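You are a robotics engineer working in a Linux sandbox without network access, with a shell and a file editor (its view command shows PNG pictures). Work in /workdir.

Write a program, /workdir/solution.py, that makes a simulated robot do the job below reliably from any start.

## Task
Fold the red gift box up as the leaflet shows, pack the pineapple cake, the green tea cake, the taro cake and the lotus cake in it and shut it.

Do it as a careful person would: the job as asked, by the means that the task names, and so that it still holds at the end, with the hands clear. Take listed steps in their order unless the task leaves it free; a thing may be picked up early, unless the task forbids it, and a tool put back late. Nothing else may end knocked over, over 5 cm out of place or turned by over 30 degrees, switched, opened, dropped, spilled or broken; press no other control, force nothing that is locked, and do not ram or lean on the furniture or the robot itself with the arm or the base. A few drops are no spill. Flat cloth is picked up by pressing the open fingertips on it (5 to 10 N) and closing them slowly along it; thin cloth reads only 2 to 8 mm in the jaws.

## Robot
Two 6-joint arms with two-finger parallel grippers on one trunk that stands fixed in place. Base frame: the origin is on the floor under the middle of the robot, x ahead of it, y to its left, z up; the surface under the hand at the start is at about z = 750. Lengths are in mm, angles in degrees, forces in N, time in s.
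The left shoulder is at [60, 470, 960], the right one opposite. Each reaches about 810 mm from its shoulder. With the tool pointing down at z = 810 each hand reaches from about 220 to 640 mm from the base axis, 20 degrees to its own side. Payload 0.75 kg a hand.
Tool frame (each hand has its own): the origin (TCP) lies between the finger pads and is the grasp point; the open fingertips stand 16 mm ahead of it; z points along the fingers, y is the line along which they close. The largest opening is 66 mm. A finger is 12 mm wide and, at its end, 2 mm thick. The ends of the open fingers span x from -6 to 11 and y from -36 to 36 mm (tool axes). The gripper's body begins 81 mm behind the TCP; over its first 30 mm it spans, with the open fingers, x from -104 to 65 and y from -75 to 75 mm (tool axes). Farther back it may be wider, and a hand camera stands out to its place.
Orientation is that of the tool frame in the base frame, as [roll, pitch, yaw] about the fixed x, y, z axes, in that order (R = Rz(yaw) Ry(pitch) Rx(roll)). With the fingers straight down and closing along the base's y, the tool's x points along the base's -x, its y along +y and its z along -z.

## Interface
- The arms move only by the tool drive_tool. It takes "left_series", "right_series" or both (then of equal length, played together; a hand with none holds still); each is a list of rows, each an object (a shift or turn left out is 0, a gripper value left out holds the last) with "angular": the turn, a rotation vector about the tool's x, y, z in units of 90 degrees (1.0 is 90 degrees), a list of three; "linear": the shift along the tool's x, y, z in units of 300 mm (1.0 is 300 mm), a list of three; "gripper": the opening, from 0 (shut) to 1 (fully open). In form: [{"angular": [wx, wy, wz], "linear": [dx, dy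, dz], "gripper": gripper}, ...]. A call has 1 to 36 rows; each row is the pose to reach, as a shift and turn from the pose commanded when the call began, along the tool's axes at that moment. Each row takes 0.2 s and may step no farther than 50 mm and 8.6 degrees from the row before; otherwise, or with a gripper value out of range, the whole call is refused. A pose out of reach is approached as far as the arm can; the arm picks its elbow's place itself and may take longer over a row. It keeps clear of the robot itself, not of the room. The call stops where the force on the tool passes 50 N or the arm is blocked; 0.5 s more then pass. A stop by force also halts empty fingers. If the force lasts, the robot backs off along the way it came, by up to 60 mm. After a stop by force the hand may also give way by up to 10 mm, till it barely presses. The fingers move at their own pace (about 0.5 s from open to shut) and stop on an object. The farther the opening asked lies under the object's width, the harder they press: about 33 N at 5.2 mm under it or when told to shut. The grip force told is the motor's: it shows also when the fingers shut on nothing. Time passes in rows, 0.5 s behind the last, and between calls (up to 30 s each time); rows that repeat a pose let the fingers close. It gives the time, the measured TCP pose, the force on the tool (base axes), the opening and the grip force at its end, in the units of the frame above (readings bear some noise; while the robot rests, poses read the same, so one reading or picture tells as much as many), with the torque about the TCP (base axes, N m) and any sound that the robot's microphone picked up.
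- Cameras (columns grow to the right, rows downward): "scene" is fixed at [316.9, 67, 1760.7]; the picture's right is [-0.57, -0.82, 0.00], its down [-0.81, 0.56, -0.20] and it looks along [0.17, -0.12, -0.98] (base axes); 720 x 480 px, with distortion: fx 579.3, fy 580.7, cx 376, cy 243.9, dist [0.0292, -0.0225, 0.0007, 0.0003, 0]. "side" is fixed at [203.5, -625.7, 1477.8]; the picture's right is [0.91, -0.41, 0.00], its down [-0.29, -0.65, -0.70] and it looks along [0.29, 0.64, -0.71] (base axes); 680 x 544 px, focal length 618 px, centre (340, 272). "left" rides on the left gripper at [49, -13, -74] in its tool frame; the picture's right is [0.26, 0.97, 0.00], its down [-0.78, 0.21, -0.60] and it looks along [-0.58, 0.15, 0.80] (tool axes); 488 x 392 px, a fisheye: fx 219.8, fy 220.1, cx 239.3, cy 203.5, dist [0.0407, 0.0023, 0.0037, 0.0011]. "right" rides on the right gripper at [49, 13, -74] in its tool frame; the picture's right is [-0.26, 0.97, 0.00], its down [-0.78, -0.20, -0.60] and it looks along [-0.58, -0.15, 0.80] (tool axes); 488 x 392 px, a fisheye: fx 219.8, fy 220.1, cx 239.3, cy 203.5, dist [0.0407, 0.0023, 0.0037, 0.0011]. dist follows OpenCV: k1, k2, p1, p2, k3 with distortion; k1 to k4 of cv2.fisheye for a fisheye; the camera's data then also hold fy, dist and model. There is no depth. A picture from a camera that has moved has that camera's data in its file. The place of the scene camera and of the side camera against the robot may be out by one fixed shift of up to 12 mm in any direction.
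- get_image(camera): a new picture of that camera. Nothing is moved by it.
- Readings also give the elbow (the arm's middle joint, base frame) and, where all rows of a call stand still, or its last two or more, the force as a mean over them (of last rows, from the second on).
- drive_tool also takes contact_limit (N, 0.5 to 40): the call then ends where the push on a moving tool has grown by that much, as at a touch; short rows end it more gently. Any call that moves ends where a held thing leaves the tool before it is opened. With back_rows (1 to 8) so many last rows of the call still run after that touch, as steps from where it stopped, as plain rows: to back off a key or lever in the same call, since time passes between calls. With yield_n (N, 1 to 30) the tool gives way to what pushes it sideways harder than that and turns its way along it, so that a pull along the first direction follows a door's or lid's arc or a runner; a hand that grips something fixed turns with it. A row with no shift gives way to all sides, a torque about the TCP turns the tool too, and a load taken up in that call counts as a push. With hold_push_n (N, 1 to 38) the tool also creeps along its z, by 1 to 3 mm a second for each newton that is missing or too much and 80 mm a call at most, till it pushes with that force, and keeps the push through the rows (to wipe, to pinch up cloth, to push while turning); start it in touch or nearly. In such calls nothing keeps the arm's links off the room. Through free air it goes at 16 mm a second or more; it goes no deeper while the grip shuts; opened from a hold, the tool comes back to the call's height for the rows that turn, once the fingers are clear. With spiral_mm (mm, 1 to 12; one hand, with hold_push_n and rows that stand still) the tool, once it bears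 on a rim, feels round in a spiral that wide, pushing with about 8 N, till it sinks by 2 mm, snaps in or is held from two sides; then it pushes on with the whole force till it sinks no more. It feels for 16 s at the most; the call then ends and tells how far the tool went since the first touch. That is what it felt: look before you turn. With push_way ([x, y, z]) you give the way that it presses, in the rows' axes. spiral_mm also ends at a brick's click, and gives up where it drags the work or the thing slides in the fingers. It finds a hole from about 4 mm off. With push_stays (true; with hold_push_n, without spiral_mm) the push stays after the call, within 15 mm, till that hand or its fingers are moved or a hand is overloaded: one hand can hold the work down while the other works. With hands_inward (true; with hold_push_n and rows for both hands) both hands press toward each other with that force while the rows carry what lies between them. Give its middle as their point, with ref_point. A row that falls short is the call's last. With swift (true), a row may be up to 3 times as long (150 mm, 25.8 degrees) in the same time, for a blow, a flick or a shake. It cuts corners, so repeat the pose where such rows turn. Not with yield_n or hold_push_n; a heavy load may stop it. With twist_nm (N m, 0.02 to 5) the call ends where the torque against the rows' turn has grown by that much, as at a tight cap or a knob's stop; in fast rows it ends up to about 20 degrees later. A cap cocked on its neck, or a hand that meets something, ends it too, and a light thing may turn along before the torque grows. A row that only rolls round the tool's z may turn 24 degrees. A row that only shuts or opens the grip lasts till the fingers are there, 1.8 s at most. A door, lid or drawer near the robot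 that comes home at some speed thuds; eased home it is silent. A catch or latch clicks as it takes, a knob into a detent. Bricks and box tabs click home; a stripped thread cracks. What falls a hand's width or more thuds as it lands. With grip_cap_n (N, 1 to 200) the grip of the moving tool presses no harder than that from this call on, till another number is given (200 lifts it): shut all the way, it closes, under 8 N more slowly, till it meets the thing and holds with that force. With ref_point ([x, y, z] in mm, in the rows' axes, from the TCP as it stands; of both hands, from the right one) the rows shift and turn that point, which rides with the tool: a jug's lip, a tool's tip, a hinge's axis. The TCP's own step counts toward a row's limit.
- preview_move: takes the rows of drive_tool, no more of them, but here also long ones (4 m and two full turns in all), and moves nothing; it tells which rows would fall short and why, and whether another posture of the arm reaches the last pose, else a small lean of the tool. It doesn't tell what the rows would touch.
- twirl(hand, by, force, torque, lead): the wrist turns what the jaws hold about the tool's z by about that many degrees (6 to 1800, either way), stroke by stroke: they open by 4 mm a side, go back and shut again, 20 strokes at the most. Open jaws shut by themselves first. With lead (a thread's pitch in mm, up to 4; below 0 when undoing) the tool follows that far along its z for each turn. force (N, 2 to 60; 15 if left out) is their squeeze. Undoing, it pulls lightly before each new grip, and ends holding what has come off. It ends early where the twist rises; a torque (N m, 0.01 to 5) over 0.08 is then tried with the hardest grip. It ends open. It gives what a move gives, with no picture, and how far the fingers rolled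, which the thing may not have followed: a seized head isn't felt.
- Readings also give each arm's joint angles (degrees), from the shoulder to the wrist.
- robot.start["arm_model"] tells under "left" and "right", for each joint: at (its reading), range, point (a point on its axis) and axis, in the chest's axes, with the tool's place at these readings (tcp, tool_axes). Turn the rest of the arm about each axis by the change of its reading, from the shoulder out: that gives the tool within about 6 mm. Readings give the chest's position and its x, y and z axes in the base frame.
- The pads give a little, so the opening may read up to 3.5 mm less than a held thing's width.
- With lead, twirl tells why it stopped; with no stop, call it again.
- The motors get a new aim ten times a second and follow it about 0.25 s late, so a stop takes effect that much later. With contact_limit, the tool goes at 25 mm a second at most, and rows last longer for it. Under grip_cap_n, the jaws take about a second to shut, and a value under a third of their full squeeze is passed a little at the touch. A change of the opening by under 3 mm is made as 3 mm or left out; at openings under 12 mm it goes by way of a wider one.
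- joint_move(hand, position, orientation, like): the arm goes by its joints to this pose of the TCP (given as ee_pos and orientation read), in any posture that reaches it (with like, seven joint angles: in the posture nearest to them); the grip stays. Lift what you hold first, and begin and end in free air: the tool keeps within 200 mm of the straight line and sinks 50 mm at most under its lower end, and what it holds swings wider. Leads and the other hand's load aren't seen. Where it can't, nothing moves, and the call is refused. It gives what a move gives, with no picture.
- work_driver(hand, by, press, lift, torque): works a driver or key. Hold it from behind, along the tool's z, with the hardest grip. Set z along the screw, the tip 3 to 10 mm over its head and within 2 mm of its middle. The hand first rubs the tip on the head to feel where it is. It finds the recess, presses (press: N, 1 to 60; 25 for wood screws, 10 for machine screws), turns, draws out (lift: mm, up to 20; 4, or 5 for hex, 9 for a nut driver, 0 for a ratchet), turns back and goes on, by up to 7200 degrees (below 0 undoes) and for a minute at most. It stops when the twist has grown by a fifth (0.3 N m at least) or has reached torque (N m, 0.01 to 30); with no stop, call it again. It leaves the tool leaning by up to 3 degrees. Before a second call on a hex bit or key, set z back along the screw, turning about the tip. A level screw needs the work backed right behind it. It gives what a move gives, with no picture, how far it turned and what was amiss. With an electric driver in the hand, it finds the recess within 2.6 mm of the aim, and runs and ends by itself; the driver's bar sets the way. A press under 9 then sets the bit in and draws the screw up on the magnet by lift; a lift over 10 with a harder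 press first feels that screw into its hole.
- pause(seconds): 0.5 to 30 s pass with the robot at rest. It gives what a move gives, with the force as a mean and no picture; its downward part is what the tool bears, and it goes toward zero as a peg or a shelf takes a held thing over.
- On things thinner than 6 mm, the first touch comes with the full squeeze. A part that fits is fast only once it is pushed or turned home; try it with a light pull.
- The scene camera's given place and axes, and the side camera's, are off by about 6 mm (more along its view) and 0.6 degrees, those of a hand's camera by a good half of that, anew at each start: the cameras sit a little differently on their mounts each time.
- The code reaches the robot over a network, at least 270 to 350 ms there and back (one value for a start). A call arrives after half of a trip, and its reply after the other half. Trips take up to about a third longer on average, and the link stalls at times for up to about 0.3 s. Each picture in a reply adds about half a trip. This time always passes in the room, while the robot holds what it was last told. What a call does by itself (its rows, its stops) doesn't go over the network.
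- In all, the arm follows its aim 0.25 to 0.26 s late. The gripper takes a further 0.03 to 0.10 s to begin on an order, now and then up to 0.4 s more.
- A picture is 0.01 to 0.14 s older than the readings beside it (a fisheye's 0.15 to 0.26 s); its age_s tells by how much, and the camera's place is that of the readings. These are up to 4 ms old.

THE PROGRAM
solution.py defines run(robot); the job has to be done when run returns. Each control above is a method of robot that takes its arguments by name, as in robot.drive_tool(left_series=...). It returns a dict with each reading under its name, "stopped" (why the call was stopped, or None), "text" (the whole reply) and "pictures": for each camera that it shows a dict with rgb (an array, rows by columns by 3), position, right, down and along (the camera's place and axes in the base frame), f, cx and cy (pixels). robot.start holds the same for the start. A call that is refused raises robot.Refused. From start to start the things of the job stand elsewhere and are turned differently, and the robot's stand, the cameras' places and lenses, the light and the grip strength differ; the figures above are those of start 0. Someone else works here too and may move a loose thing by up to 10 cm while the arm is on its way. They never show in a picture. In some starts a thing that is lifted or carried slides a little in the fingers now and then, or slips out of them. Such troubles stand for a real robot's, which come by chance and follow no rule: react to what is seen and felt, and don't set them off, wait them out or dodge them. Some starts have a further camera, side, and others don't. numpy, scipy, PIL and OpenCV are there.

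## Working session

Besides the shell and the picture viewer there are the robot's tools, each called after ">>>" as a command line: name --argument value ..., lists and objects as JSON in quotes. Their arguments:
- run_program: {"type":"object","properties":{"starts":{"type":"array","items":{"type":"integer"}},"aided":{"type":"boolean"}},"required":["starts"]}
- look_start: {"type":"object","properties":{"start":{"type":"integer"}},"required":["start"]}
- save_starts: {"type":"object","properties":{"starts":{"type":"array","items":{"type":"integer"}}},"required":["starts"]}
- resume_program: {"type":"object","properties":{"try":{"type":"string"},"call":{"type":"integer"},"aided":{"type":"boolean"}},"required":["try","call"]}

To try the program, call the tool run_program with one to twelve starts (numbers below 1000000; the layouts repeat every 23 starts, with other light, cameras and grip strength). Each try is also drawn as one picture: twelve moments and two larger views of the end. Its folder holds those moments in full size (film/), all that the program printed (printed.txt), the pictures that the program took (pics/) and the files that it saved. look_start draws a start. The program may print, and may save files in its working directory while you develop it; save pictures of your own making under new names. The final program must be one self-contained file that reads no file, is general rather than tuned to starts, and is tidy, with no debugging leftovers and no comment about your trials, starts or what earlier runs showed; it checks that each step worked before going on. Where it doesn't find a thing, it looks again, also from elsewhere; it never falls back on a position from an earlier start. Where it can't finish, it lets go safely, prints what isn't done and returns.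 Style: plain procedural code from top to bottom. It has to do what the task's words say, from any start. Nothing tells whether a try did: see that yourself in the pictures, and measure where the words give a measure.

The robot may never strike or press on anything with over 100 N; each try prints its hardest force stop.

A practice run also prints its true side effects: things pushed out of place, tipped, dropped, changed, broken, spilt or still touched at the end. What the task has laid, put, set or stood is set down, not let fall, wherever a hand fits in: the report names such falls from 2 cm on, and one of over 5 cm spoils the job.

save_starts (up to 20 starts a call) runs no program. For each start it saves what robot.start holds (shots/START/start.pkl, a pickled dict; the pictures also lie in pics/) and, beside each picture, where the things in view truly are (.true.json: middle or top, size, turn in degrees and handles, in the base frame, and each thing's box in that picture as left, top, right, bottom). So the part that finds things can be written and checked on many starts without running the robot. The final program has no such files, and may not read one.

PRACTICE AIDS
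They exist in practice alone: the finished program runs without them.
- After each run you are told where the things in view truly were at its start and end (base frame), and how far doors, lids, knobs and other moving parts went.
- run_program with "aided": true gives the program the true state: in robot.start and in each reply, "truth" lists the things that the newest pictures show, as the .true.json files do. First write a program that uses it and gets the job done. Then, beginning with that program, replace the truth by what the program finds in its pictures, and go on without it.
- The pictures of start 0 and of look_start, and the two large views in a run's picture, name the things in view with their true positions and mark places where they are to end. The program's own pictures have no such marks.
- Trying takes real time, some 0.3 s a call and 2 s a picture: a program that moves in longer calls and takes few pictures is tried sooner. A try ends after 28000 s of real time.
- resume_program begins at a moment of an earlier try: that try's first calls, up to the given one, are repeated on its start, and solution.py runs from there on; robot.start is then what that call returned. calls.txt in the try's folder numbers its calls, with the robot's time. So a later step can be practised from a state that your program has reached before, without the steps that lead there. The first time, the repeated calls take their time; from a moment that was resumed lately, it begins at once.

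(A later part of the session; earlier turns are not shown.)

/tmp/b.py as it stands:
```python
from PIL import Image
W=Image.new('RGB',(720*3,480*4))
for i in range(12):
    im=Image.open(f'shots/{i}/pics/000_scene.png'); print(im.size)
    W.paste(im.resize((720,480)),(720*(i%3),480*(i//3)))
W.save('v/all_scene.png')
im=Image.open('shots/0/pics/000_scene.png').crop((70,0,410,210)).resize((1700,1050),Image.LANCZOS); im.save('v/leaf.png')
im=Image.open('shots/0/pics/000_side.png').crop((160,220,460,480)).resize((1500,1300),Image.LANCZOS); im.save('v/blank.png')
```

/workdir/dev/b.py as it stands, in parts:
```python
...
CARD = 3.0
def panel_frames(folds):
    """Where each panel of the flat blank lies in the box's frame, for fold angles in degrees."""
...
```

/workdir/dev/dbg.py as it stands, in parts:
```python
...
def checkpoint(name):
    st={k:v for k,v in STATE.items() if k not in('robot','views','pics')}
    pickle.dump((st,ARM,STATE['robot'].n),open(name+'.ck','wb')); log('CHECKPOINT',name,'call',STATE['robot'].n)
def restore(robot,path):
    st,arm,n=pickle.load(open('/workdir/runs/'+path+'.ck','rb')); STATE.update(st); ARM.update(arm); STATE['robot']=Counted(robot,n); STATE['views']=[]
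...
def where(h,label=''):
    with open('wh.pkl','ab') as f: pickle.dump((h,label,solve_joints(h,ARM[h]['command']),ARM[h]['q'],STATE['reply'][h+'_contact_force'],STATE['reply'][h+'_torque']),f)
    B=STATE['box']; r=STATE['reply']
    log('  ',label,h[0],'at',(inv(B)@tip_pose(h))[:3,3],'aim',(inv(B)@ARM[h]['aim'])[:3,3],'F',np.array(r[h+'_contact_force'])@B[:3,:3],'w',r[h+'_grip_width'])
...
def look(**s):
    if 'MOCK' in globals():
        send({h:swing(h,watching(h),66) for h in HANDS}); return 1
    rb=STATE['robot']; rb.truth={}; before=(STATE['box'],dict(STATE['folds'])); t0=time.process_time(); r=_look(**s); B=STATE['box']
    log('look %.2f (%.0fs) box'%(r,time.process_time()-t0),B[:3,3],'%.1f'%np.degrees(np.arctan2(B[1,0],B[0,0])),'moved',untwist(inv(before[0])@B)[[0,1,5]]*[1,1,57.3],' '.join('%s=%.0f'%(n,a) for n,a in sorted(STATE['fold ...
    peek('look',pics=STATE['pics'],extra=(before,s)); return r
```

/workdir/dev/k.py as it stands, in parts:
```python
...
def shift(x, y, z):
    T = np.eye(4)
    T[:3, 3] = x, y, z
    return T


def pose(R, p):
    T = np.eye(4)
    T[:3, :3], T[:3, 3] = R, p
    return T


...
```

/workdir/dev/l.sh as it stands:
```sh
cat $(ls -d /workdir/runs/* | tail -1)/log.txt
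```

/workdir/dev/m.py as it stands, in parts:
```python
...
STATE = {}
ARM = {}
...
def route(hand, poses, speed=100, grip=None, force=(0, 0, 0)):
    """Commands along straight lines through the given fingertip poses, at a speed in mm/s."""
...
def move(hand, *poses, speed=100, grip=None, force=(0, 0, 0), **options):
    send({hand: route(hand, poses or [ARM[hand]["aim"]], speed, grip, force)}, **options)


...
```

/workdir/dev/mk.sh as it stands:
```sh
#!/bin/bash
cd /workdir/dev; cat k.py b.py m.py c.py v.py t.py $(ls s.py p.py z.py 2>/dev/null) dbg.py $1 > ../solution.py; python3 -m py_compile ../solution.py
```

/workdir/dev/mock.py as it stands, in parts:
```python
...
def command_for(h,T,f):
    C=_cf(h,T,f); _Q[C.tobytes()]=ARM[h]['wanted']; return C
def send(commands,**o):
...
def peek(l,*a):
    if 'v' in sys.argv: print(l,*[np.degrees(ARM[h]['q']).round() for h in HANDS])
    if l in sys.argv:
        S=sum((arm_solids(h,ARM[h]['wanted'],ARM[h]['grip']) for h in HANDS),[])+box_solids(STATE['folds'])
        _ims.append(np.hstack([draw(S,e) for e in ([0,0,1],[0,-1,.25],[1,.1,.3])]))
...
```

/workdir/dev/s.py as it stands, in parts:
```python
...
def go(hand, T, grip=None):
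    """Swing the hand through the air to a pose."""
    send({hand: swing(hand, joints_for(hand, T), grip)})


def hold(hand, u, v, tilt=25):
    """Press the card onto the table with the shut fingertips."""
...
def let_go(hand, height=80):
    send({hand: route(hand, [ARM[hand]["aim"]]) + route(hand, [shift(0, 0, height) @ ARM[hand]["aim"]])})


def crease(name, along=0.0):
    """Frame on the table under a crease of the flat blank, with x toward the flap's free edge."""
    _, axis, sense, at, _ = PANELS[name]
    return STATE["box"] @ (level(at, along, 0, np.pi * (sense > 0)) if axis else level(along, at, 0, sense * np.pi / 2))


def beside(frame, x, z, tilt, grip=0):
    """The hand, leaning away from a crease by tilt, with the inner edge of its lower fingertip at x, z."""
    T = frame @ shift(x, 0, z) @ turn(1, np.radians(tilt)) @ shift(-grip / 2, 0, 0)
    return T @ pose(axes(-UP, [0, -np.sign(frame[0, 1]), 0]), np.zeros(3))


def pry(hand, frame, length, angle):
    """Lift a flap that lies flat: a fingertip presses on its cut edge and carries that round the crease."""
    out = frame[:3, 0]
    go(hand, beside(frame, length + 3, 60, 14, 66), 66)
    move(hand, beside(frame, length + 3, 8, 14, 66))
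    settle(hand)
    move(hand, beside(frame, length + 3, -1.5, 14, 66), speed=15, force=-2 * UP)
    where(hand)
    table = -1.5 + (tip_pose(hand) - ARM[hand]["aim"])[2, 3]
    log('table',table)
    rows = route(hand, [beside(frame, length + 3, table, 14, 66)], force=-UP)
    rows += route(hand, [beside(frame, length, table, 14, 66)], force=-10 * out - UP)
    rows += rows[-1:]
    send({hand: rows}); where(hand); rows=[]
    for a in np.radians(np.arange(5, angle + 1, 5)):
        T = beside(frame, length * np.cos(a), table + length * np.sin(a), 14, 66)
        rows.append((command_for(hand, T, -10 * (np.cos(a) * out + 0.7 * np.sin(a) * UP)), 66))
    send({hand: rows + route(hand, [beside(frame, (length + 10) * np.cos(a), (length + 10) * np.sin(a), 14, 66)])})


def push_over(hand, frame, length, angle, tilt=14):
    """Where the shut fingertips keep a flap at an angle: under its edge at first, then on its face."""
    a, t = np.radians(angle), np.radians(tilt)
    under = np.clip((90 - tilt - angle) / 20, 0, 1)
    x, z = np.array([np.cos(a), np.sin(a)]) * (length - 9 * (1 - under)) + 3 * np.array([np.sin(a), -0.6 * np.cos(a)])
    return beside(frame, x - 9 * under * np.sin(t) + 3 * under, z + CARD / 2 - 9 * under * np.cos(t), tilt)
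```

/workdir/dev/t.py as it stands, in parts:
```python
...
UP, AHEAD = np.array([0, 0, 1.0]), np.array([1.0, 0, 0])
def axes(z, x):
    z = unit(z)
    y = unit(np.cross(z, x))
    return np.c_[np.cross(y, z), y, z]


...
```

View /workdir/v/m.png

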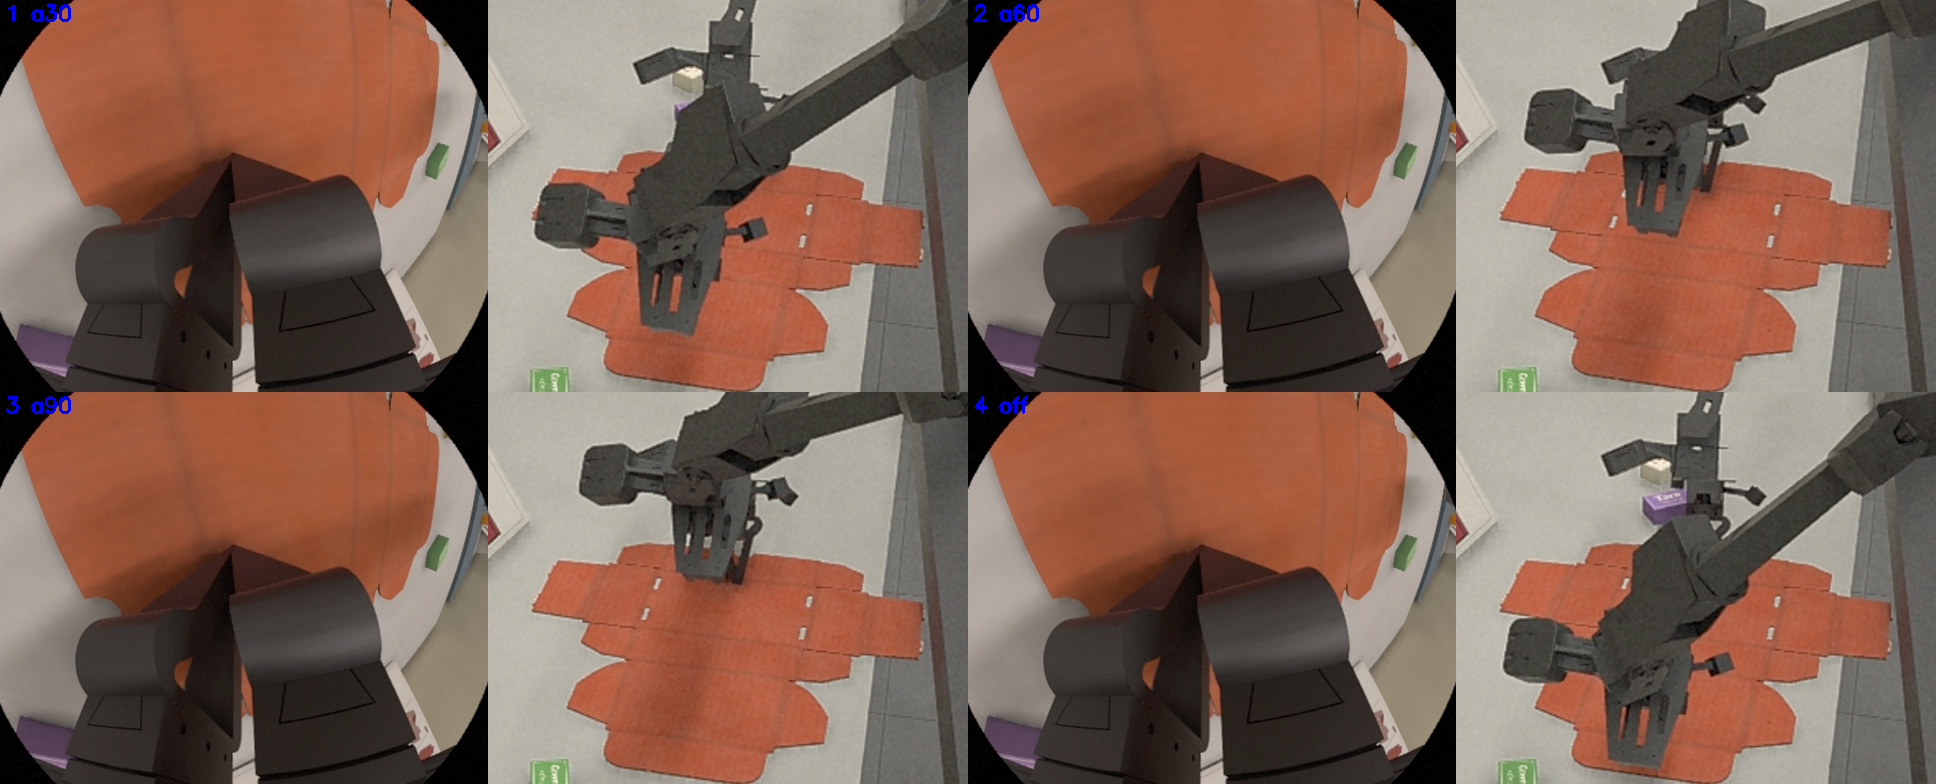

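```bash
cd /workdir && python3 - <<'P'
s=open('dev/s.py').read()
s=s.replace("""    for a in np.radians(np.arange(5, angle + 1, 5)):
        T = beside(frame, length * np.cos(a), table + length * np.sin(a), 14, 66)
        rows.append((command_for(hand, T, -10 * (np.cos(a) * out + 0.7 * np.sin(a) * UP)), 66))
""","""    for a in np.arange(5, np.radians(angle) * length, 5) / length:
        T = beside(frame, length * np.cos(a), table + length * np.sin(a), 14, 66)
        rows.append((command_for(hand, T, -np.interp(a * length, [10, 50], [10, 7]) * (np.cos(a) * out + 0.7 * np.sin(a) * UP)), 66))
""")
open('dev/s.py','w').write(s)
P
cat > dev/e9.py <<'E'
def main(robot):
    restore(robot,'015_start21/W')
    h,o='left','right'
    hold(o,0,-75,40); where(o)
    b=crease('back'); pry(h,b,204,45); peek('pried',['scene'])
    move(h,beside(b,220,100,30),grip=0); move(h,beside(b,220,10,40)); peek('down',['scene'])
    for x in (170,130,90,60):
        move(h,beside(b,x,10,45),speed=60); where(h); peek('x%d'%x,['scene'])
    for a in (45,70,90,110,130,150,167):
        move(h,push_over(h,b,50,a,np.interp(a,[90,150],[45,20])),speed=60); where(h); peek('a%d'%a,['scene'])
    move(h,*[push_over(h,b,50,a,np.interp(a,[90,150],[45,20])) for a in (150,130,110,90,70)],beside(b,100,40,45)); let_go(o)
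    look(back=(0,120),lid=(-60,60),tuck=(-60,60))
    checkpoint('up')
E
dev/mk.sh e9.py && python3 dev/mock.py
```

```text
table -1.5000000000002274
mock ok
```

>>> resume_program --try "015_start21" --call 94 --aided true

```text
start 21: the program ran to its end; ended at 212 s after 15 calls; force stops 0; side effects: gift box front is still touched; picture: runs/017_start21/film.png
truly, at the start (base frame, mm): red gift box middle [356.0, 37.0, 748.0], turned -89.0 degrees; pineapple cake middle [311.0, 292.0, 757.0], turned -75.0 degrees; red gift box inside top [360.0, 37.0, 749.0], turned -89.0 degrees; green tea cake middle [508.0, 267.0, 757.0], turned 103.0 degrees; taro cake middle [426.0, -216.0, 757.0], turned -149.0 degrees; lotus cake middle [440.0, -312.0, 757.0], turned -125.0 degrees; red gift box right inner wall middle [360.0, -137.0, 748.0], turned to 0.0 degrees (shut 90.0, open 0.0); red gift box right wall top middle [359.0, -108.0, 748.0], turned to 0.0 degrees (shut 90.0, open 0.0); red gift box right outer wall middle [359.0, -78.0, 748.0], turned to -0.0 degrees (shut 90.0, open 0.0); red gift box right front ear middle [280.0, -73.0, 748.0], turned to -0.0 degrees (shut 90.0, open 0.0); red gift box right back ear middle [438.0, -70.0, 748.0], turned to 0.0 degrees (shut 90.0, open 0.0); red gift box front wall middle [276.0, 35.0, 748.0], turned to 0.0 degrees (shut 90.0, open 0.0); red gift box left front ear middle [275.0, 144.0, 748.0], turned to -0.0 degrees (shut 90.0, open 0.0); red gift box left outer wall middle [354.0, 152.0, 748.0], turned to -0.0 degrees (shut 90.0, open 0.0); red gift box left wall top middle [353.0, 182.0, 748.0], turned to 0.0 degrees (shut 90.0, open 0.0); red gift box left inner wall middle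 [353.0, 211.0, 748.0], turned to 0.0 degrees (shut 90.0, open 0.0)
truly, at the end (base frame, mm): red gift box middle [392.0, -37.0, 748.0], turned -7.0 degrees; pineapple cake middle [311.0, 292.0, 757.0], turned -75.0 degrees; red gift box inside top [392.0, -33.0, 749.0], turned -7.0 degrees; green tea cake middle [508.0, 267.0, 757.0], turned 103.0 degrees; taro cake middle [426.0, -216.0, 757.0], turned -149.0 degrees; lotus cake middle [440.0, -312.0, 757.0], turned -125.0 degrees; red gift box front wall middle [382.0, -116.0, 748.0], turned to -0.0 degrees (shut 90.0, open 0.0); red gift box tuck flap middle [420.0, 192.0, 758.0], turned to -38.2 degrees (shut 90.0, open 0.0); red gift box right front ear middle [490.0, -129.0, 748.0], turned to 0.0 degrees (shut 90.0, open 0.0); red gift box left front ear middle [275.0, -102.0, 748.0], turned to 0.1 degrees (shut 90.0, open 0.0); red gift box lid middle [411.0, 120.0, 758.0], turned to 11.2 degrees (shut 90.0, open 0.0); red gift box right outer wall middle [506.0, -51.0, 748.0], turned to 0.7 degrees (shut 90.0, open 0.0); red gift box left outer wall middle [278.0, -23.0, 748.0], turned to 0.7 degrees (shut 90.0, open 0.0); red gift box right lid wing middle [507.0, 110.0, 759.0], turned to -0.0 degrees (shut 90.0, open 0.0); red gift box left lid wing middle [316.0, 133.0, 759.0], turned to -0.0 degrees (shut 90.0, open 0.0); red gift box back wall middle [402.0, 43.0, 748.0], turned to 0.3 degrees (shut 90.0, open 0.0)
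truly, parts that move: red gift box right inner wall turns from 90 (shut) to 0 (open) degrees: 0 at the start, 0 to 0 on the way, 0 at the end; red gift box right wall top turns from 90 (shut) to 0 (open) degrees: 0 at the start, 0 to 0 on the way, -0 at the end; red gift box right outer wall turns from 90 (shut) to 0 (open) degrees: -0 at the start, -0 to 0.7 on the way, 0.7 at the end; red gift box right front ear turns from 90 (shut) to 0 (open) degrees: -0 at the start, -0 to -0 on the way, 0 at the end; red gift box right back ear turns from 90 (shut) to 0 (open) degrees: 0 at the start, 0 to 0 on the way, 0 at the end; red gift box front wall turns from 90 (shut) to 0 (open) degrees: 0 at the start, 0 to 0.6 on the way, -0 at the end; red gift box left front ear turns from 90 (shut) to 0 (open) degrees: -0 at the start, -0 to 0.1 on the way, 0.1 at the end; red gift box left outer wall turns from 90 (shut) to 0 (open) degrees: -0 at the start, -0 to 0.7 on the way, 0.7 at the end
EXC
```

```bash
cd /workdir && dev/l.sh
```

```text
    r at [ -0.5 -74.6   3.4] aim [ -0.  -75.    4.5] F [-6.6 -7.6 25.3] w 0.0
    l at [ -1.4 229.    8.6] aim [  0.  229.    6.5] F [-3.4  3.1 13.6] w 66.0
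table 0.6137535151309521
    l at [  1.6 226.9   9.8] aim [  0.  226.    8.6] F [-6.3  9.5  1.8] w 66.0
#0 pried: lid=7 | box 377 -25 748 -4 t1
#1 down: lid=7 | box 377 -25 748 -4 t1
    l at [ 14.3 253.8   7.7] aim [  0. 224.  10.] F [-3.9 18.1  4. ] w 0.0
#2 x170: lid=7 tuck=-2 | box 384 -30 748 -6 t1
   ! 109 stops so far: 1
   ! 109 stopped in row 5 (left hand): the arm was blocked; the commanded pose is now the measured one
Traceback (most recent call last):
  File "solution.py", line 817, in run
    try: main(robot)
         ~~~~^^^^^^^
  File "solution.py", line 833, in main
    move(h,beside(b,x,10,45),speed=60); where(h); peek('x%d'%x,['scene'])
    ~~~~^^^^^^^^^^^^^^^^^^^^^^^^^^^^^^
  File "solution.py", line 370, in move
    send({hand: route(hand, poses or [ARM[hand]["aim"]], speed, grip, force)}, **options)
    ~~~~^^^^^^^^^^^^^^^^^^^^^^^^^^^^^^^^^^^^^^^^^^^^^^^^^^^^^^^^^^^^^^^^^^^^^^^^^^^^^^^^^
  File "solution.py", line 348, in send
    raise Trouble("a move was stopped: %s" % reply["stopped"])
<run_path>.Trouble: a move was stopped: stopped in row 5 (left hand): the arm was blocked; the commanded pose is now the measured one
```

```bash
cd /workdir
python3 - <<'P'
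s=open('dev/s.py').read()
s=s.replace("""0.7 * np.sin(a) * UP)), 66))
""","""0.7 * np.sin(a) * UP)), 66))
        if len(rows)==4: send({hand: rows}); rows=[]; where(hand); peek('a%d'%np.degrees(a),[hand])
""")
open('dev/s.py','w').write(s)
P
cat > dev/e9.py <<'E'
def main(robot):
    restore(robot,'015_start21/W')
    h,o='left','right'
    hold(o,0,-40,30); where(o)
    b=crease('back'); pry(h,b,204,45); peek('pried',[h])
E
dev/mk.sh e9.py
```

```text
(no output)
```

>>> resume_program --try "015_start21" --call 94 --aided true

```text
start 21: the program ran to its end; ended at 215 s after 27 calls; force stops 0; side effects: gift box is still touched; picture: runs/018_start21/film.png
truly, at the start (base frame, mm): red gift box middle [356.0, 37.0, 748.0], turned -89.0 degrees; pineapple cake middle [311.0, 292.0, 757.0], turned -75.0 degrees; red gift box inside top [360.0, 37.0, 749.0], turned -89.0 degrees; green tea cake middle [508.0, 267.0, 757.0], turned 103.0 degrees; taro cake middle [426.0, -216.0, 757.0], turned -149.0 degrees; lotus cake middle [440.0, -312.0, 757.0], turned -125.0 degrees; red gift box right inner wall middle [360.0, -137.0, 748.0], turned to 0.0 degrees (shut 90.0, open 0.0); red gift box right wall top middle [359.0, -108.0, 748.0], turned to 0.0 degrees (shut 90.0, open 0.0); red gift box right outer wall middle [359.0, -78.0, 748.0], turned to -0.0 degrees (shut 90.0, open 0.0); red gift box right front ear middle [280.0, -73.0, 748.0], turned to -0.0 degrees (shut 90.0, open 0.0); red gift box right back ear middle [438.0, -70.0, 748.0], turned to 0.0 degrees (shut 90.0, open 0.0); red gift box front wall middle [276.0, 35.0, 748.0], turned to 0.0 degrees (shut 90.0, open 0.0); red gift box left front ear middle [275.0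, 144.0, 748.0], turned to -0.0 degrees (shut 90.0, open 0.0); red gift box left outer wall middle [354.0, 152.0, 748.0], turned to -0.0 degrees (shut 90.0, open 0.0); red gift box left wall top middle [353.0, 182.0, 748.0], turned to 0.0 degrees (shut 90.0, open 0.0); red gift box left inner wall middle [353.0, 211.0, 748.0], turned to 0.0 degrees (shut 90.0, open 0.0)
truly, at the end (base frame, mm): red gift box middle [376.0, -26.0, 748.0], turned -4.0 degrees; pineapple cake middle [311.0, 292.0, 757.0], turned -75.0 degrees; red gift box inside top [377.0, -22.0, 749.0], turned -4.0 degrees; green tea cake middle [508.0, 267.0, 757.0], turned 103.0 degrees; taro cake middle [426.0, -216.0, 757.0], turned -149.0 degrees; lotus cake middle [440.0, -312.0, 757.0], turned -125.0 degrees; red gift box front wall middle [370.0, -106.0, 748.0], turned to 0.0 degrees (shut 90.0, open 0.0); red gift box right front ear middle [478.0, -113.0, 748.0], turned to 0.0 degrees (shut 90.0, open 0.0); red gift box left front ear middle [262.0, -96.0, 748.0], turned to 0.0 degrees (shut 90.0, open 0.0); red gift box right outer wall middle [491.0, -35.0, 748.0], turned to 0.0 degrees (shut 90.0, open 0.0); red gift box left outer wall middle [262.0, -17.0, 748.0], turned to 0.0 degrees (shut 90.0, open 0.0); red gift box back wall middle [383.0, 55.0, 748.0], turned to 0.2 degrees (shut 90.0, open 0.0); red gift box right wall top middle [521.0, -37.0, 748.0], turned to 0.0 degrees (shut 90.0, open 0.0); red gift box left wall top middle [232.0, -14.0, 748.0], turned to 0.0 degrees (shut 90.0, open 0.0); red gift box right back ear middle [491.0, 45.0, 748.0], turned to 0.0 degrees (shut 90.0, open 0.0); red gift box left back ear middle [274.0, 62.0, 748.0], turned to 0.0 degrees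 (shut 90.0, open 0.0)
truly, parts that move: red gift box right inner wall turns from 90 (shut) to 0 (open) degrees: 0 at the start, 0 to 0 on the way, 0 at the end; red gift box right wall top turns from 90 (shut) to 0 (open) degrees: 0 at the start, 0 to 0 on the way, 0 at the end; red gift box right outer wall turns from 90 (shut) to 0 (open) degrees: -0 at the start, -0 to -0 on the way, 0 at the end; red gift box right front ear turns from 90 (shut) to 0 (open) degrees: -0 at the start, -0 to -0 on the way, 0 at the end; red gift box right back ear turns from 90 (shut) to 0 (open) degrees: 0 at the start, 0 to 0 on the way, 0 at the end; red gift box front wall turns from 90 (shut) to 0 (open) degrees: 0 at the start, 0 to 0 on the way, 0 at the end; red gift box left front ear turns from 90 (shut) to 0 (open) degrees: -0 at the start, -0 to -0 on the way, 0 at the end; red gift box left outer wall turns from 90 (shut) to 0 (open) degrees: -0 at the start, -0 to 0.1 on the way, 0 at the end
```

```bash
cd /workdir && dev/l.sh
```

```text
    r at [ -2.4 -40.6   3.5] aim [  0.  -40.    4.5] F [-1.1 -3.1 17.7] w 0.0
    l at [ -0.9 229.8   8.5] aim [  0.  229.    6.5] F [-1.6  2.  13.4] w 65.8
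table 0.5378621124294796
    l at [  1.1 227.    9.7] aim [  0.  226.    8.5] F [-6.6  8.9  4.2] w 66.0
    l at [  4.2 225.6  28.4] aim [  0.  225.   28.5] F [ 0.4  4.  -5.1] w 66.0
#0 a5: back=3 lid=3 | box 376 -26 748 -5 t0
    l at [  4.1 222.5  49.3] aim [  0.  222.1  48.3] F [ 0.2  4.3 -3.6] w 66.0
#1 a11: back=6 lid=6 | box 376 -26 748 -5 t0
    l at [  4.1 217.8  67.8] aim [  0.  217.2  67.7] F [ 1.6  2.4 -4.2] w 66.0
#2 a16: back=9 lid=9 tuck=2 | box 376 -26 748 -4 t0
    l at [ -0.7 203.2  86.5] aim [  0.  210.5  86.5] F [-0.2 -0.1 -3.8] w 65.8
#3 a22:  | box 376 -26 748 -4 t0
    l at [ -1.6 195.  103.7] aim [  0.  202.  104.6] F [ 0.2  0.7 -3.2] w 65.8
#4 a28:  | box 376 -26 748 -4 t0
    l at [ -1.2 185.3 119.9] aim [  0.  191.7 121.7] F [ 0.5  0.5 -4.5] w 65.8
#5 a33:  | box 376 -26 748 -4 t0
    l at [ -1.  173.6 137.5] aim [  0.  179.8 137.8] F [-0.4 -0.8 -2.9] w 65.8
#6 a39:  | box 376 -26 748 -4 t0
    l at [ -1.5 160.3 150.4] aim [  0.  166.4 152.6] F [-4.4  3.7 -0.7] w 65.8
#7 a44:  | box 376 -26 748 -4 t0
#8 pried:  | box 376 -26 748 -4 t0
```

```bash
cd /workdir && python3 - <<'P'
s=open('dev/s.py').read()
a=s.index("    rows = route(hand, [beside(frame, length + 3, table"); b=s.index("def push_over")
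s=s[:a]+'''    rows = route(hand, [beside(frame, length, table - 0.5, 14, 66)], force=-11 * out - 2 * UP)
    send({hand: rows}); where(hand); rows=[]
    for a in np.radians(angle) * np.array([0.04, 0.12, 0.25, 0.4, 0.55, 0.7, 0.85, 1, 1]):
        T = beside(frame, length * np.cos(a), table + length * np.sin(a), 14, 66)
        rows.append((command_for(hand, T, -10 * (np.cos(a) * out + np.sin(a) * UP)), 66))
    send({hand: rows}); where(hand); peek('top',[hand])
    move(hand, beside(frame, (length + 15) * np.cos(a), (length + 15) * np.sin(a), 14, 66))


'''+s[b:]
open('dev/s.py','w').write(s)
P
cat > dev/e9.py <<'E'
def main(robot):
    restore(robot,'015_start21/W')
    h,o='left','right'
    hold(o,0,-45,40); where(o)
    b=crease('back'); pry(h,b,204,55); peek('pried',['scene'])
    move(h,beside(b,190,150,20),beside(b,230,80,30),grip=0); move(h,beside(b,220,10,40)); peek('down',['scene'])
    checkpoint('pried')
    for x in (170,130,90,60):
        move(h,beside(b,x,10,45),speed=60); where(h); peek('x%d'%x,['scene'])
    for a in (45,70,90,110,130,150,167):
        move(h,push_over(h,b,50,a,np.interp(a,[90,150],[45,20])),speed=60); where(h); peek('a%d'%a,['scene'])
    move(h,*[push_over(h,b,50,a,np.interp(a,[90,150],[45,20])) for a in (150,130,110,90,70)],beside(b,100,40,45)); let_go(o)
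    look(back=(0,120),lid=(-60,60),tuck=(-60,60))
    checkpoint('up')
E
dev/mk.sh e9.py && python3 dev/mock.py
```

```text
table -1.5000000000002274
mock ok
```

>>> resume_program --try "015_start21" --call 94 --aided true

```text
start 21: the program ran to its end; ended at 209 s after 17 calls; force stops 0; side effects: gift box is still touched; picture: runs/019_start21/film.png
truly, at the start (base frame, mm): red gift box middle [356.0, 37.0, 748.0], turned -89.0 degrees; pineapple cake middle [311.0, 292.0, 757.0], turned -75.0 degrees; red gift box inside top [360.0, 37.0, 749.0], turned -89.0 degrees; green tea cake middle [508.0, 267.0, 757.0], turned 103.0 degrees; taro cake middle [426.0, -216.0, 757.0], turned -149.0 degrees; lotus cake middle [440.0, -312.0, 757.0], turned -125.0 degrees; red gift box right inner wall middle [360.0, -137.0, 748.0], turned to 0.0 degrees (shut 90.0, open 0.0); red gift box right wall top middle [359.0, -108.0, 748.0], turned to 0.0 degrees (shut 90.0, open 0.0); red gift box right outer wall middle [359.0, -78.0, 748.0], turned to -0.0 degrees (shut 90.0, open 0.0); red gift box right front ear middle [280.0, -73.0, 748.0], turned to -0.0 degrees (shut 90.0, open 0.0); red gift box right back ear middle [438.0, -70.0, 748.0], turned to 0.0 degrees (shut 90.0, open 0.0); red gift box front wall middle [276.0, 35.0, 748.0], turned to 0.0 degrees (shut 90.0, open 0.0); red gift box left front ear middle [275.0, 144.0, 748.0], turned to -0.0 degrees (shut 90.0, open 0.0); red gift box left outer wall middle [354.0, 152.0, 748.0], turned to -0.0 degrees (shut 90.0, open 0.0); red gift box left wall top middle [353.0, 182.0, 748.0], turned to 0.0 degrees (shut 90.0, open 0.0); red gift box left inner wall middle [353.0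, 211.0, 748.0], turned to 0.0 degrees (shut 90.0, open 0.0)
truly, at the end (base frame, mm): red gift box middle [393.0, -45.0, 748.0], turned -8.0 degrees; pineapple cake middle [311.0, 292.0, 757.0], turned -75.0 degrees; red gift box inside top [393.0, -41.0, 749.0], turned -8.0 degrees; green tea cake middle [508.0, 267.0, 757.0], turned 103.0 degrees; taro cake middle [426.0, -216.0, 757.0], turned -149.0 degrees; lotus cake middle [440.0, -312.0, 757.0], turned -125.0 degrees; red gift box tuck flap middle [427.0, 187.0, 759.0], turned to -1.4 degrees (shut 90.0, open 0.0); red gift box front wall middle [381.0, -124.0, 748.0], turned to 0.6 degrees (shut 90.0, open 0.0); red gift box lid middle [416.0, 113.0, 753.0], turned to 5.2 degrees (shut 90.0, open 0.0); red gift box right front ear middle [488.0, -139.0, 748.0], turned to 0.0 degrees (shut 90.0, open 0.0); red gift box left front ear middle [274.0, -107.0, 748.0], turned to 0.0 degrees (shut 90.0, open 0.0); red gift box right outer wall middle [506.0, -62.0, 748.0], turned to 0.5 degrees (shut 90.0, open 0.0); red gift box left outer wall middle [279.0, -28.0, 748.0], turned to 0.1 degrees (shut 90.0, open 0.0); red gift box back wall middle [404.0, 35.0, 748.0], turned to 0.0 degrees (shut 90.0, open 0.0); red gift box left lid wing middle [321.0, 128.0, 753.0], turned to 0.0 degrees (shut 90.0, open 0.0); red gift box right lid wing middle [511.0, 100.0, 753.0], turned to 0.0 degrees (shut 90.0, open 0.0)
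truly, parts that move: red gift box right inner wall turns from 90 (shut) to 0 (open) degrees: 0 at the start, 0 to 0 on the way, 0 at the end; red gift box right wall top turns from 90 (shut) to 0 (open) degrees: 0 at the start, 0 to 0 on the way, 0 at the end; red gift box right outer wall turns from 90 (shut) to 0 (open) degrees: -0 at the start, -0 to 0.5 on the way, 0.5 at the end; red gift box right front ear turns from 90 (shut) to 0 (open) degrees: -0 at the start, -0 to -0 on the way, 0 at the end; red gift box right back ear turns from 90 (shut) to 0 (open) degrees: 0 at the start, 0 to 0 on the way, 0 at the end; red gift box front wall turns from 90 (shut) to 0 (open) degrees: 0 at the start, 0 to 0.6 on the way, 0.6 at the end; red gift box left front ear turns from 90 (shut) to 0 (open) degrees: -0 at the start, -0 to -0 on the way, 0 at the end; red gift box left outer wall turns from 90 (shut) to 0 (open) degrees: -0 at the start, -0 to 0.1 on the way, 0.1 at the end
EXC
```

```bash
cd /workdir && dev/l.sh
```

```text
    r at [ -1.1 -43.9   3.5] aim [ -0.  -45.    4.5] F [-4.7 -6.1 22.5] w 0.0
    l at [ -1.3 229.3   8.6] aim [  0.  229.    6.5] F [-2.9  2.7 12.3] w 66.0
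table 0.5707658348718496
    l at [  2.7 227.    9.1] aim [  0.  226.    8.1] F [-6.6  9.9  1.7] w 66.0
    l at [ -4.7 131.4 167.8] aim [  0.  139.  175.7] F [-5.   4.  -0.3] w 65.8
#0 top:  | box 378 -25 748 -5 t0
#1 pried:  | box 378 -25 748 -5 t0
#2 down: lid=6 | box 378 -25 748 -5 t0
CHECKPOINT pried call 108
    l at [ 13.3 251.6   6.9] aim [  0. 224.  10.] F [-5.7 14.8  3.3] w 0.0
#3 x170: lid=6 | box 384 -32 748 -6 t0
   ! 111 stops so far: 1
   ! 111 stopped in row 6 (left hand): the arm was blocked; the commanded pose is now the measured one
Traceback (most recent call last):
  File "solution.py", line 816, in run
    try: main(robot)
         ~~~~^^^^^^^
  File "solution.py", line 833, in main
    move(h,beside(b,x,10,45),speed=60); where(h); peek('x%d'%x,['scene'])
    ~~~~^^^^^^^^^^^^^^^^^^^^^^^^^^^^^^
  File "solution.py", line 370, in move
    send({hand: route(hand, poses or [ARM[hand]["aim"]], speed, grip, force)}, **options)
    ~~~~^^^^^^^^^^^^^^^^^^^^^^^^^^^^^^^^^^^^^^^^^^^^^^^^^^^^^^^^^^^^^^^^^^^^^^^^^^^^^^^^^
  File "solution.py", line 348, in send
    raise Trouble("a move was stopped: %s" % reply["stopped"])
<run_path>.Trouble: a move was stopped: stopped in row 6 (left hand): the arm was blocked; the commanded pose is now the measured one
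```

```bash
cd /workdir
cat > dev/e9.py <<'E'
def main(robot):
    restore(robot,'015_start21/W')
    h,o='left','right'
    hold(o,0,-45,30); where(o)
    b=crease('back'); pry(h,crease('lid'),151,45); peek('pried',['scene'])
    move(h,beside(b,200,110,25,66),beside(b,225,60,45,66),beside(b,215,22,55,66),beside(b,172,22,55,66)); peek('under',['scene'])
    checkpoint('pried')
    arc=lambda a,r,t,g:beside(b,r*np.cos(np.radians(a)),r*np.sin(np.radians(a)),t,g)
    move(h,*[arc(a,172,55,66) for a in range(15,61,5)]); peek('60',['scene'])
    move(h,*[arc(a,172,55,66) for a in range(65,101,5)]); peek('100',['scene'])
    move(h,*[arc(a,172,55,66) for a in range(95,30,-10)]); peek('off',['scene'])
    move(h,beside(b,120,25,50),grip=0); move(h,beside(b,50,25,50)); peek('in',['scene'])
    P=lambda a:arc(a-4,45,np.interp(a,[90,150],[50,45]),0)
    for a in (60,90,110,130,150,160,170):
        n=np.radians(a); move(h,P(a),speed=60,force=np.interp(a,[90,160],[3,10])*(np.cos(n)*UP-np.sin(n)*b[:3,0])); where(h); peek('a%d'%a,['scene'])
    move(h,*[P(a) for a in (150,130,110,90,70)],beside(b,150,40,50)); let_go(o)
    look(back=(0,120),lid=(-60,60),tuck=(-60,60))
    checkpoint('up')
E
dev/mk.sh e9.py && python3 dev/mock.py
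```

```text
table -1.5000000000002274
mock ok
```

>>> resume_program --try "015_start21" --call 94 --aided true

```text
start 21: the program ran to its end; ended at 220 s after 24 calls; force stops 0; side effects: gift box is still touched; gift box flap is still touched; picture: runs/020_start21/film.png
truly, at the start (base frame, mm): red gift box middle [356.0, 37.0, 748.0], turned -89.0 degrees; pineapple cake middle [311.0, 292.0, 757.0], turned -75.0 degrees; red gift box inside top [360.0, 37.0, 749.0], turned -89.0 degrees; green tea cake middle [508.0, 267.0, 757.0], turned 103.0 degrees; taro cake middle [426.0, -216.0, 757.0], turned -149.0 degrees; lotus cake middle [440.0, -312.0, 757.0], turned -125.0 degrees; red gift box right inner wall middle [360.0, -137.0, 748.0], turned to 0.0 degrees (shut 90.0, open 0.0); red gift box right wall top middle [359.0, -108.0, 748.0], turned to 0.0 degrees (shut 90.0, open 0.0); red gift box right outer wall middle [359.0, -78.0, 748.0], turned to -0.0 degrees (shut 90.0, open 0.0); red gift box right front ear middle [280.0, -73.0, 748.0], turned to -0.0 degrees (shut 90.0, open 0.0); red gift box right back ear middle [438.0, -70.0, 748.0], turned to 0.0 degrees (shut 90.0, open 0.0); red gift box front wall middle [276.0, 35.0, 748.0], turned to 0.0 degrees (shut 90.0, open 0.0); red gift box left front ear middle [275.0, 144.0, 748.0], turned to -0.0 degrees (shut 90.0, open 0.0); red gift box left outer wall middle [354.0, 152.0, 748.0], turned to -0.0 degrees (shut 90.0, open 0.0); red gift box left wall top middle [353.0, 182.0, 748.0], turned to 0.0 degrees (shut 90.0, open 0.0); red gift box left inner wall middle [353.0, 211.0, 748.0], turned to 0.0 degrees (shut 90.0, open 0.0)
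truly, at the end (base frame, mm): red gift box middle [398.0, -47.0, 748.0], turned -9.0 degrees; pineapple cake middle [311.0, 292.0, 757.0], turned -75.0 degrees; red gift box inside top [399.0, -43.0, 749.0], turned -9.0 degrees; green tea cake middle [508.0, 267.0, 757.0], turned 103.0 degrees; taro cake middle [426.0, -216.0, 757.0], turned -149.0 degrees; lotus cake middle [440.0, -312.0, 757.0], turned -125.0 degrees; red gift box tuck flap middle [434.0, 179.0, 763.0], turned to 41.0 degrees (shut 90.0, open 0.0); red gift box front wall middle [385.0, -126.0, 748.0], turned to 1.3 degrees (shut 90.0, open 0.0); red gift box lid middle [423.0, 111.0, 748.0], turned to 0.2 degrees (shut 90.0, open 0.0); red gift box left front ear middle [278.0, -108.0, 748.0], turned to 0.0 degrees (shut 90.0, open 0.0); red gift box right front ear middle [492.0, -142.0, 748.0], turned to 0.0 degrees (shut 90.0, open 0.0); red gift box left lid wing middle [328.0, 127.0, 748.0], turned to 0.0 degrees (shut 90.0, open 0.0); red gift box left outer wall middle [284.0, -29.0, 748.0], turned to 0.6 degrees (shut 90.0, open 0.0); red gift box right outer wall middle [511.0, -65.0, 748.0], turned to 0.5 degrees (shut 90.0, open 0.0); red gift box right lid wing middle [518.0, 97.0, 748.0], turned to 0.1 degrees (shut 90.0, open 0.0); red gift box back wall middle [411.0, 33.0, 748.0], turned to -0.0 degrees (shut 90.0, open 0.0)
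truly, parts that move: red gift box right inner wall turns from 90 (shut) to 0 (open) degrees: 0 at the start, 0 to 0 on the way, 0 at the end; red gift box right wall top turns from 90 (shut) to 0 (open) degrees: 0 at the start, 0 to 0 on the way, 0 at the end; red gift box right outer wall turns from 90 (shut) to 0 (open) degrees: -0 at the start, -0 to 0.8 on the way, 0.5 at the end; red gift box right front ear turns from 90 (shut) to 0 (open) degrees: -0 at the start, -0 to -0 on the way, 0 at the end; red gift box right back ear turns from 90 (shut) to 0 (open) degrees: 0 at the start, 0 to 0 on the way, 0 at the end; red gift box front wall turns from 90 (shut) to 0 (open) degrees: 0 at the start, 0 to 3.8 on the way, 1.3 at the end; red gift box left front ear turns from 90 (shut) to 0 (open) degrees: -0 at the start, -0 to -0 on the way, 0 at the end; red gift box left outer wall turns from 90 (shut) to 0 (open) degrees: -0 at the start, -0 to 0.8 on the way, 0.6 at the end
EXC
```

```bash
cd /workdir && dev/l.sh
```

```text
    r at [ -1.8 -45.9   3.5] aim [ -0.  -45.    4.5] F [-1.7 -3.  17.7] w 0.0
    l at [ -2.4 229.4   8.6] aim [  0.  229.    6.5] F [-3.6  2.6 14.6] w 66.0
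table 0.6175495623616598
    l at [  0.5 227.2   9. ] aim [  0.  226.    8.1] F [-5.8  8.1  3.6] w 66.0
    l at [  4.5 187.6 113.7] aim [  0.  181.8 115.4] F [-0.2  7.1  0.6] w 66.0
#0 top: back=3 lid=37 tuck=7 | box 377 -26 748 -5 t0
#1 pried: lid=11 | box 377 -26 748 -5 t0
#2 under: lid=14 | box 377 -26 748 -5 t0
CHECKPOINT pried call 110
#3 60: back=22 front=4 lid=44 | box 377 -26 751 -5 t4
#4 100: back=34 front=3 lid=82 tuck=2 | box 378 -26 750 -5 t3
#5 off: back=14 lid=40 | box 378 -26 748 -5 t0
   ! 118 stops so far: 1
   ! 118 stopped in row 4 (left hand): the arm was blocked; the commanded pose is now the measured one
Traceback (most recent call last):
  File "solution.py", line 816, in run
    try: main(robot)
         ~~~~^^^^^^^
  File "solution.py", line 836, in main
    move(h,beside(b,120,25,50),grip=0); move(h,beside(b,50,25,50)); peek('in',['scene'])
                                        ~~~~^^^^^^^^^^^^^^^^^^^^^^
  File "solution.py", line 370, in move
    send({hand: route(hand, poses or [ARM[hand]["aim"]], speed, grip, force)}, **options)
    ~~~~^^^^^^^^^^^^^^^^^^^^^^^^^^^^^^^^^^^^^^^^^^^^^^^^^^^^^^^^^^^^^^^^^^^^^^^^^^^^^^^^^
  File "solution.py", line 348, in send
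    raise Trouble("a move was stopped: %s" % reply["stopped"])
<run_path>.Trouble: a move was stopped: stopped in row 4 (left hand): the arm was blocked; the commanded pose is now the measured one
```

```bash
cd /workdir && cat >> dev/s.py <<'E'


def pinching(name, point, way, **folds):
    """The fingertips on either face of a panel at a point of it, having come from its edge along way."""
    T = STATE["box"] @ panel_frames({**STATE["folds"], **folds})[name] @ shift(*point, CARD / 2)
    z = T[:3, :2] @ way
    x = np.cross(T[:3, 2], z)
    return pose(axes(z, -x * np.sign(x[0])), T[:3, 3])


def press_back_wall(hand, angle):
    """Work the back wall up and over to an angle, with the lid as its lever."""
    def at(back, slope):
        return pinching("lid", (0, 183), (0, -1), back=back, lid=slope - back)

    back = STATE["folds"]["back"]
    slope = back + STATE["folds"]["lid"]
    T = at(back, max(slope, 38))
    go(hand, shift(0, 0, 60) @ T @ shift(0, 0, -125), 66)
    move(hand, T @ shift(0, 0, -110), T)
    peek('in',['scene'])
    move(hand, grip=0); where(hand)
    if back < 45:
        move(hand, *[at(np.interp(t, [0, 1], [back, 90]), np.interp(t, [0, 1], [max(slope, 38), 95])) for t in np.linspace(0, 1, 10)], force=2 * UP)
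        where(hand); peek('top',['scene'])
        move(hand, *[at(a, a) for a in range(90, 49, -10)])
        back = slope = 50
        where(hand); peek('50',['scene'])
    for a in (70, 90, 120, 150, angle):
        n = np.radians(a)
        move(hand, at(a, np.interp(a, [50, 70, 120, 170], [50, 40, 45, 65])), speed=60, force=np.interp(a, [50, 130], [0, 6]) * (np.cos(n) * UP - np.sin(n) * STATE["box"][:3, 1]))
        where(hand); peek('a%d'%a,['scene'])
    move(hand, *[at(a, np.interp(a, [50, 70, 120, 170], [50, 40, 45, 65])) for a in (150, 130, 110, 90)])
    move(hand, grip=66)
    move(hand, ARM[hand]["aim"] @ shift(0, 0, -110))
E
cat > dev/e9.py <<'E'
def main(robot):
    restore(robot,'015_start21/W')
    h,o='left','right'
    hold(o,0,-22,35); where(o)
    pry(h,crease('lid'),151,70); let_go(o)
    STATE['folds'].update(back=0,lid=28)
    look(lid=(0,60),back=(0,30),tuck=(-20,40))
    checkpoint('pried')
    hold(o,0,-22,35)
    press_back_wall(h,165)
    let_go(o)
    STATE['folds'].update(back=88,lid=-50)
    look(back=(60,120),lid=(-80,20),tuck=(-30,30))
    checkpoint('up')
E
dev/mk.sh e9.py && python3 dev/mock.py
```

```text
table -1.5000000000002274
mock ok
```

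>>> resume_program --try "015_start21" --call 94 --aided true

```text
start 21: the program ran to its end; ended at 257 s after 46 calls; force stops 0; side effects: none; picture: runs/021_start21/film.png
truly, at the start (base frame, mm): red gift box middle [356.0, 37.0, 748.0], turned -89.0 degrees; pineapple cake middle [311.0, 292.0, 757.0], turned -75.0 degrees; red gift box inside top [360.0, 37.0, 749.0], turned -89.0 degrees; green tea cake middle [508.0, 267.0, 757.0], turned 103.0 degrees; taro cake middle [426.0, -216.0, 757.0], turned -149.0 degrees; lotus cake middle [440.0, -312.0, 757.0], turned -125.0 degrees; red gift box right inner wall middle [360.0, -137.0, 748.0], turned to 0.0 degrees (shut 90.0, open 0.0); red gift box right wall top middle [359.0, -108.0, 748.0], turned to 0.0 degrees (shut 90.0, open 0.0); red gift box right outer wall middle [359.0, -78.0, 748.0], turned to -0.0 degrees (shut 90.0, open 0.0); red gift box right front ear middle [280.0, -73.0, 748.0], turned to -0.0 degrees (shut 90.0, open 0.0); red gift box right back ear middle [438.0, -70.0, 748.0], turned to 0.0 degrees (shut 90.0, open 0.0); red gift box front wall middle [276.0, 35.0, 748.0], turned to 0.0 degrees (shut 90.0, open 0.0); red gift box left front ear middle [275.0, 144.0, 748.0], turned to -0.0 degrees (shut 90.0, open 0.0); red gift box left outer wall middle [354.0, 152.0, 748.0], turned to -0.0 degrees (shut 90.0, open 0.0); red gift box left wall top middle [353.0, 182.0, 748.0], turned to 0.0 degrees (shut 90.0, open 0.0); red gift box left inner wall middle [353.0, 211.0, 748.0], turned to 0.0 degrees (shut 90.0, open 0.0)
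truly, at the end (base frame, mm): red gift box middle [378.0, -26.0, 748.0], turned -5.0 degrees; pineapple cake middle [311.0, 292.0, 757.0], turned -75.0 degrees; red gift box inside top [378.0, -22.0, 749.0], turned -5.0 degrees; green tea cake middle [508.0, 267.0, 757.0], turned 103.0 degrees; taro cake middle [426.0, -216.0, 757.0], turned -149.0 degrees; lotus cake middle [440.0, -312.0, 757.0], turned -125.0 degrees; red gift box tuck flap middle [392.0, 143.0, 872.0], turned to 0.8 degrees (shut 90.0, open 0.0); red gift box lid middle [387.0, 81.0, 829.0], turned to -45.2 degrees (shut 90.0, open 0.0); red gift box left lid wing middle [291.0, 90.0, 830.0], turned to 0.7 degrees (shut 90.0, open 0.0); red gift box right lid wing middle [483.0, 74.0, 830.0], turned to 0.7 degrees (shut 90.0, open 0.0); red gift box back wall middle [383.0, 33.0, 774.0], turned to 79.4 degrees (shut 90.0, open 0.0); red gift box left back ear middle [280.0, 54.0, 770.0], turned to -34.2 degrees (shut 90.0, open 0.0); red gift box front wall middle [371.0, -106.0, 748.0], turned to 1.4 degrees (shut 90.0, open 0.0); red gift box left front ear middle [263.0, -96.0, 748.0], turned to 0.0 degrees (shut 90.0, open 0.0); red gift box right front ear middle [480.0, -114.0, 748.0], turned to 0.0 degrees (shut 90.0, open 0.0); red gift box right back ear middle [488.0, 37.0, 770.0], turned to -34.2 degrees (shut 90.0, open 0.0)
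truly, parts that move: red gift box right inner wall turns from 90 (shut) to 0 (open) degrees: 0 at the start, 0 to 0 on the way, 0 at the end; red gift box right wall top turns from 90 (shut) to 0 (open) degrees: 0 at the start, 0 to 0 on the way, 0 at the end; red gift box right outer wall turns from 90 (shut) to 0 (open) degrees: -0 at the start, -0 to 0.3 on the way, 0 at the end; red gift box right front ear turns from 90 (shut) to 0 (open) degrees: -0 at the start, -0 to -0 on the way, 0 at the end; red gift box right back ear turns from 90 (shut) to 0 (open) degrees: 0 at the start, -71.2 to 0 on the way, -34.2 at the end; red gift box front wall turns from 90 (shut) to 0 (open) degrees: 0 at the start, 0 to 1.4 on the way, 1.4 at the end; red gift box left front ear turns from 90 (shut) to 0 (open) degrees: -0 at the start, -0 to -0 on the way, 0 at the end; red gift box left outer wall turns from 90 (shut) to 0 (open) degrees: -0 at the start, -0 to 0.3 on the way, 0 at the end
```

```bash
cd /workdir && dev/l.sh
```

```text
    r at [ -1.1 -21.2   3.7] aim [  0.  -22.    4.5] F [-1.7 -1.6 16. ] w 0.0
    l at [ -1.4 229.2   8.7] aim [  0.  229.    6.5] F [-2.4  4.1 14.1] w 66.0
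table 0.7578144382983965
    l at [  3.7 225.6  11.3] aim [  0.  226.    8.2] F [-6.1  9.7  1.3] w 66.0
    l at [  4.1 132.1 149.7] aim [  0.  126.6 150.6] F [-7.4  8.9 11.9] w 66.0
#0 top: lid=66 tuck=7 | box 377 -27 748 -5 t0
look 0.83 (0s) box [377.5 -29.6 746.4] -5.5 moved [ 1.8 -1.  -0.9] lid=28
#1 look: lid=29 | box 377 -27 748 -5 t0
CHECKPOINT pried call 111
#2 in: lid=29 | box 377 -26 748 -5 t0
    l at [  1.8 166.8  48.3] aim [  0.  166.9  48.4] F [-3.8  1.   2.8] w 1.9
    l at [  3.   53.9 128.1] aim [  0.   47.4 130.2] F [-9.3 12.6 -4.2] w 2.2
#3 top: back=78 lid=21 | box 378 -26 748 -5 t0
    l at [  1.  141.2  96.2] aim [  0.  136.9 100.3] F [ 2.3 -0.4 -0.4] w 1.9
#4 50: back=40 lid=12 | box 377 -26 748 -4 t0
    l at [  2.1 137.4  99.2] aim [  0.  130.3 100.2] F [-1.   4.1  2.5] w 2.2
#5 a70: back=59 lid=-16 | box 378 -26 748 -5 t0
    l at [  2.9 116.3 106.9] aim [  0.  110.5 105.4] F [-6.4  9.4  6.8] w 1.9
#6 a90: back=82 lid=-38 | box 378 -26 748 -5 t0
    l at [  3.   83.7 103.5] aim [  0.   81.2 101.1] F [-5.8  7.7  5.7] w 1.9
#7 a120: back=117 lid=-71 | box 378 -26 748 -5 t0
    l at [ 3.8 51.9 96.3] aim [-0.  49.5 91.7] F [-9.  11.3 12.4] w 1.9
#8 a150: back=145 lid=-88 | box 378 -26 748 -5 t0
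    l at [ 3.7 38.5 89.6] aim [ 0.  37.3 82.9] F [-6.7  7.4 12.1] w 1.9
#9 a165: back=159 bear+=-71 bear-=-71 lid=-95 | box 378 -26 748 -5 t0
look 0.78 (0s) box [378.7 -29.  746.4] -5.4 moved [1.1 0.7 0.1] back=79 lid=-45
#10 look: back=79 bear+=-34 bear-=-34 lid=-45 | box 378 -26 748 -5 t0
CHECKPOINT up call 140
```

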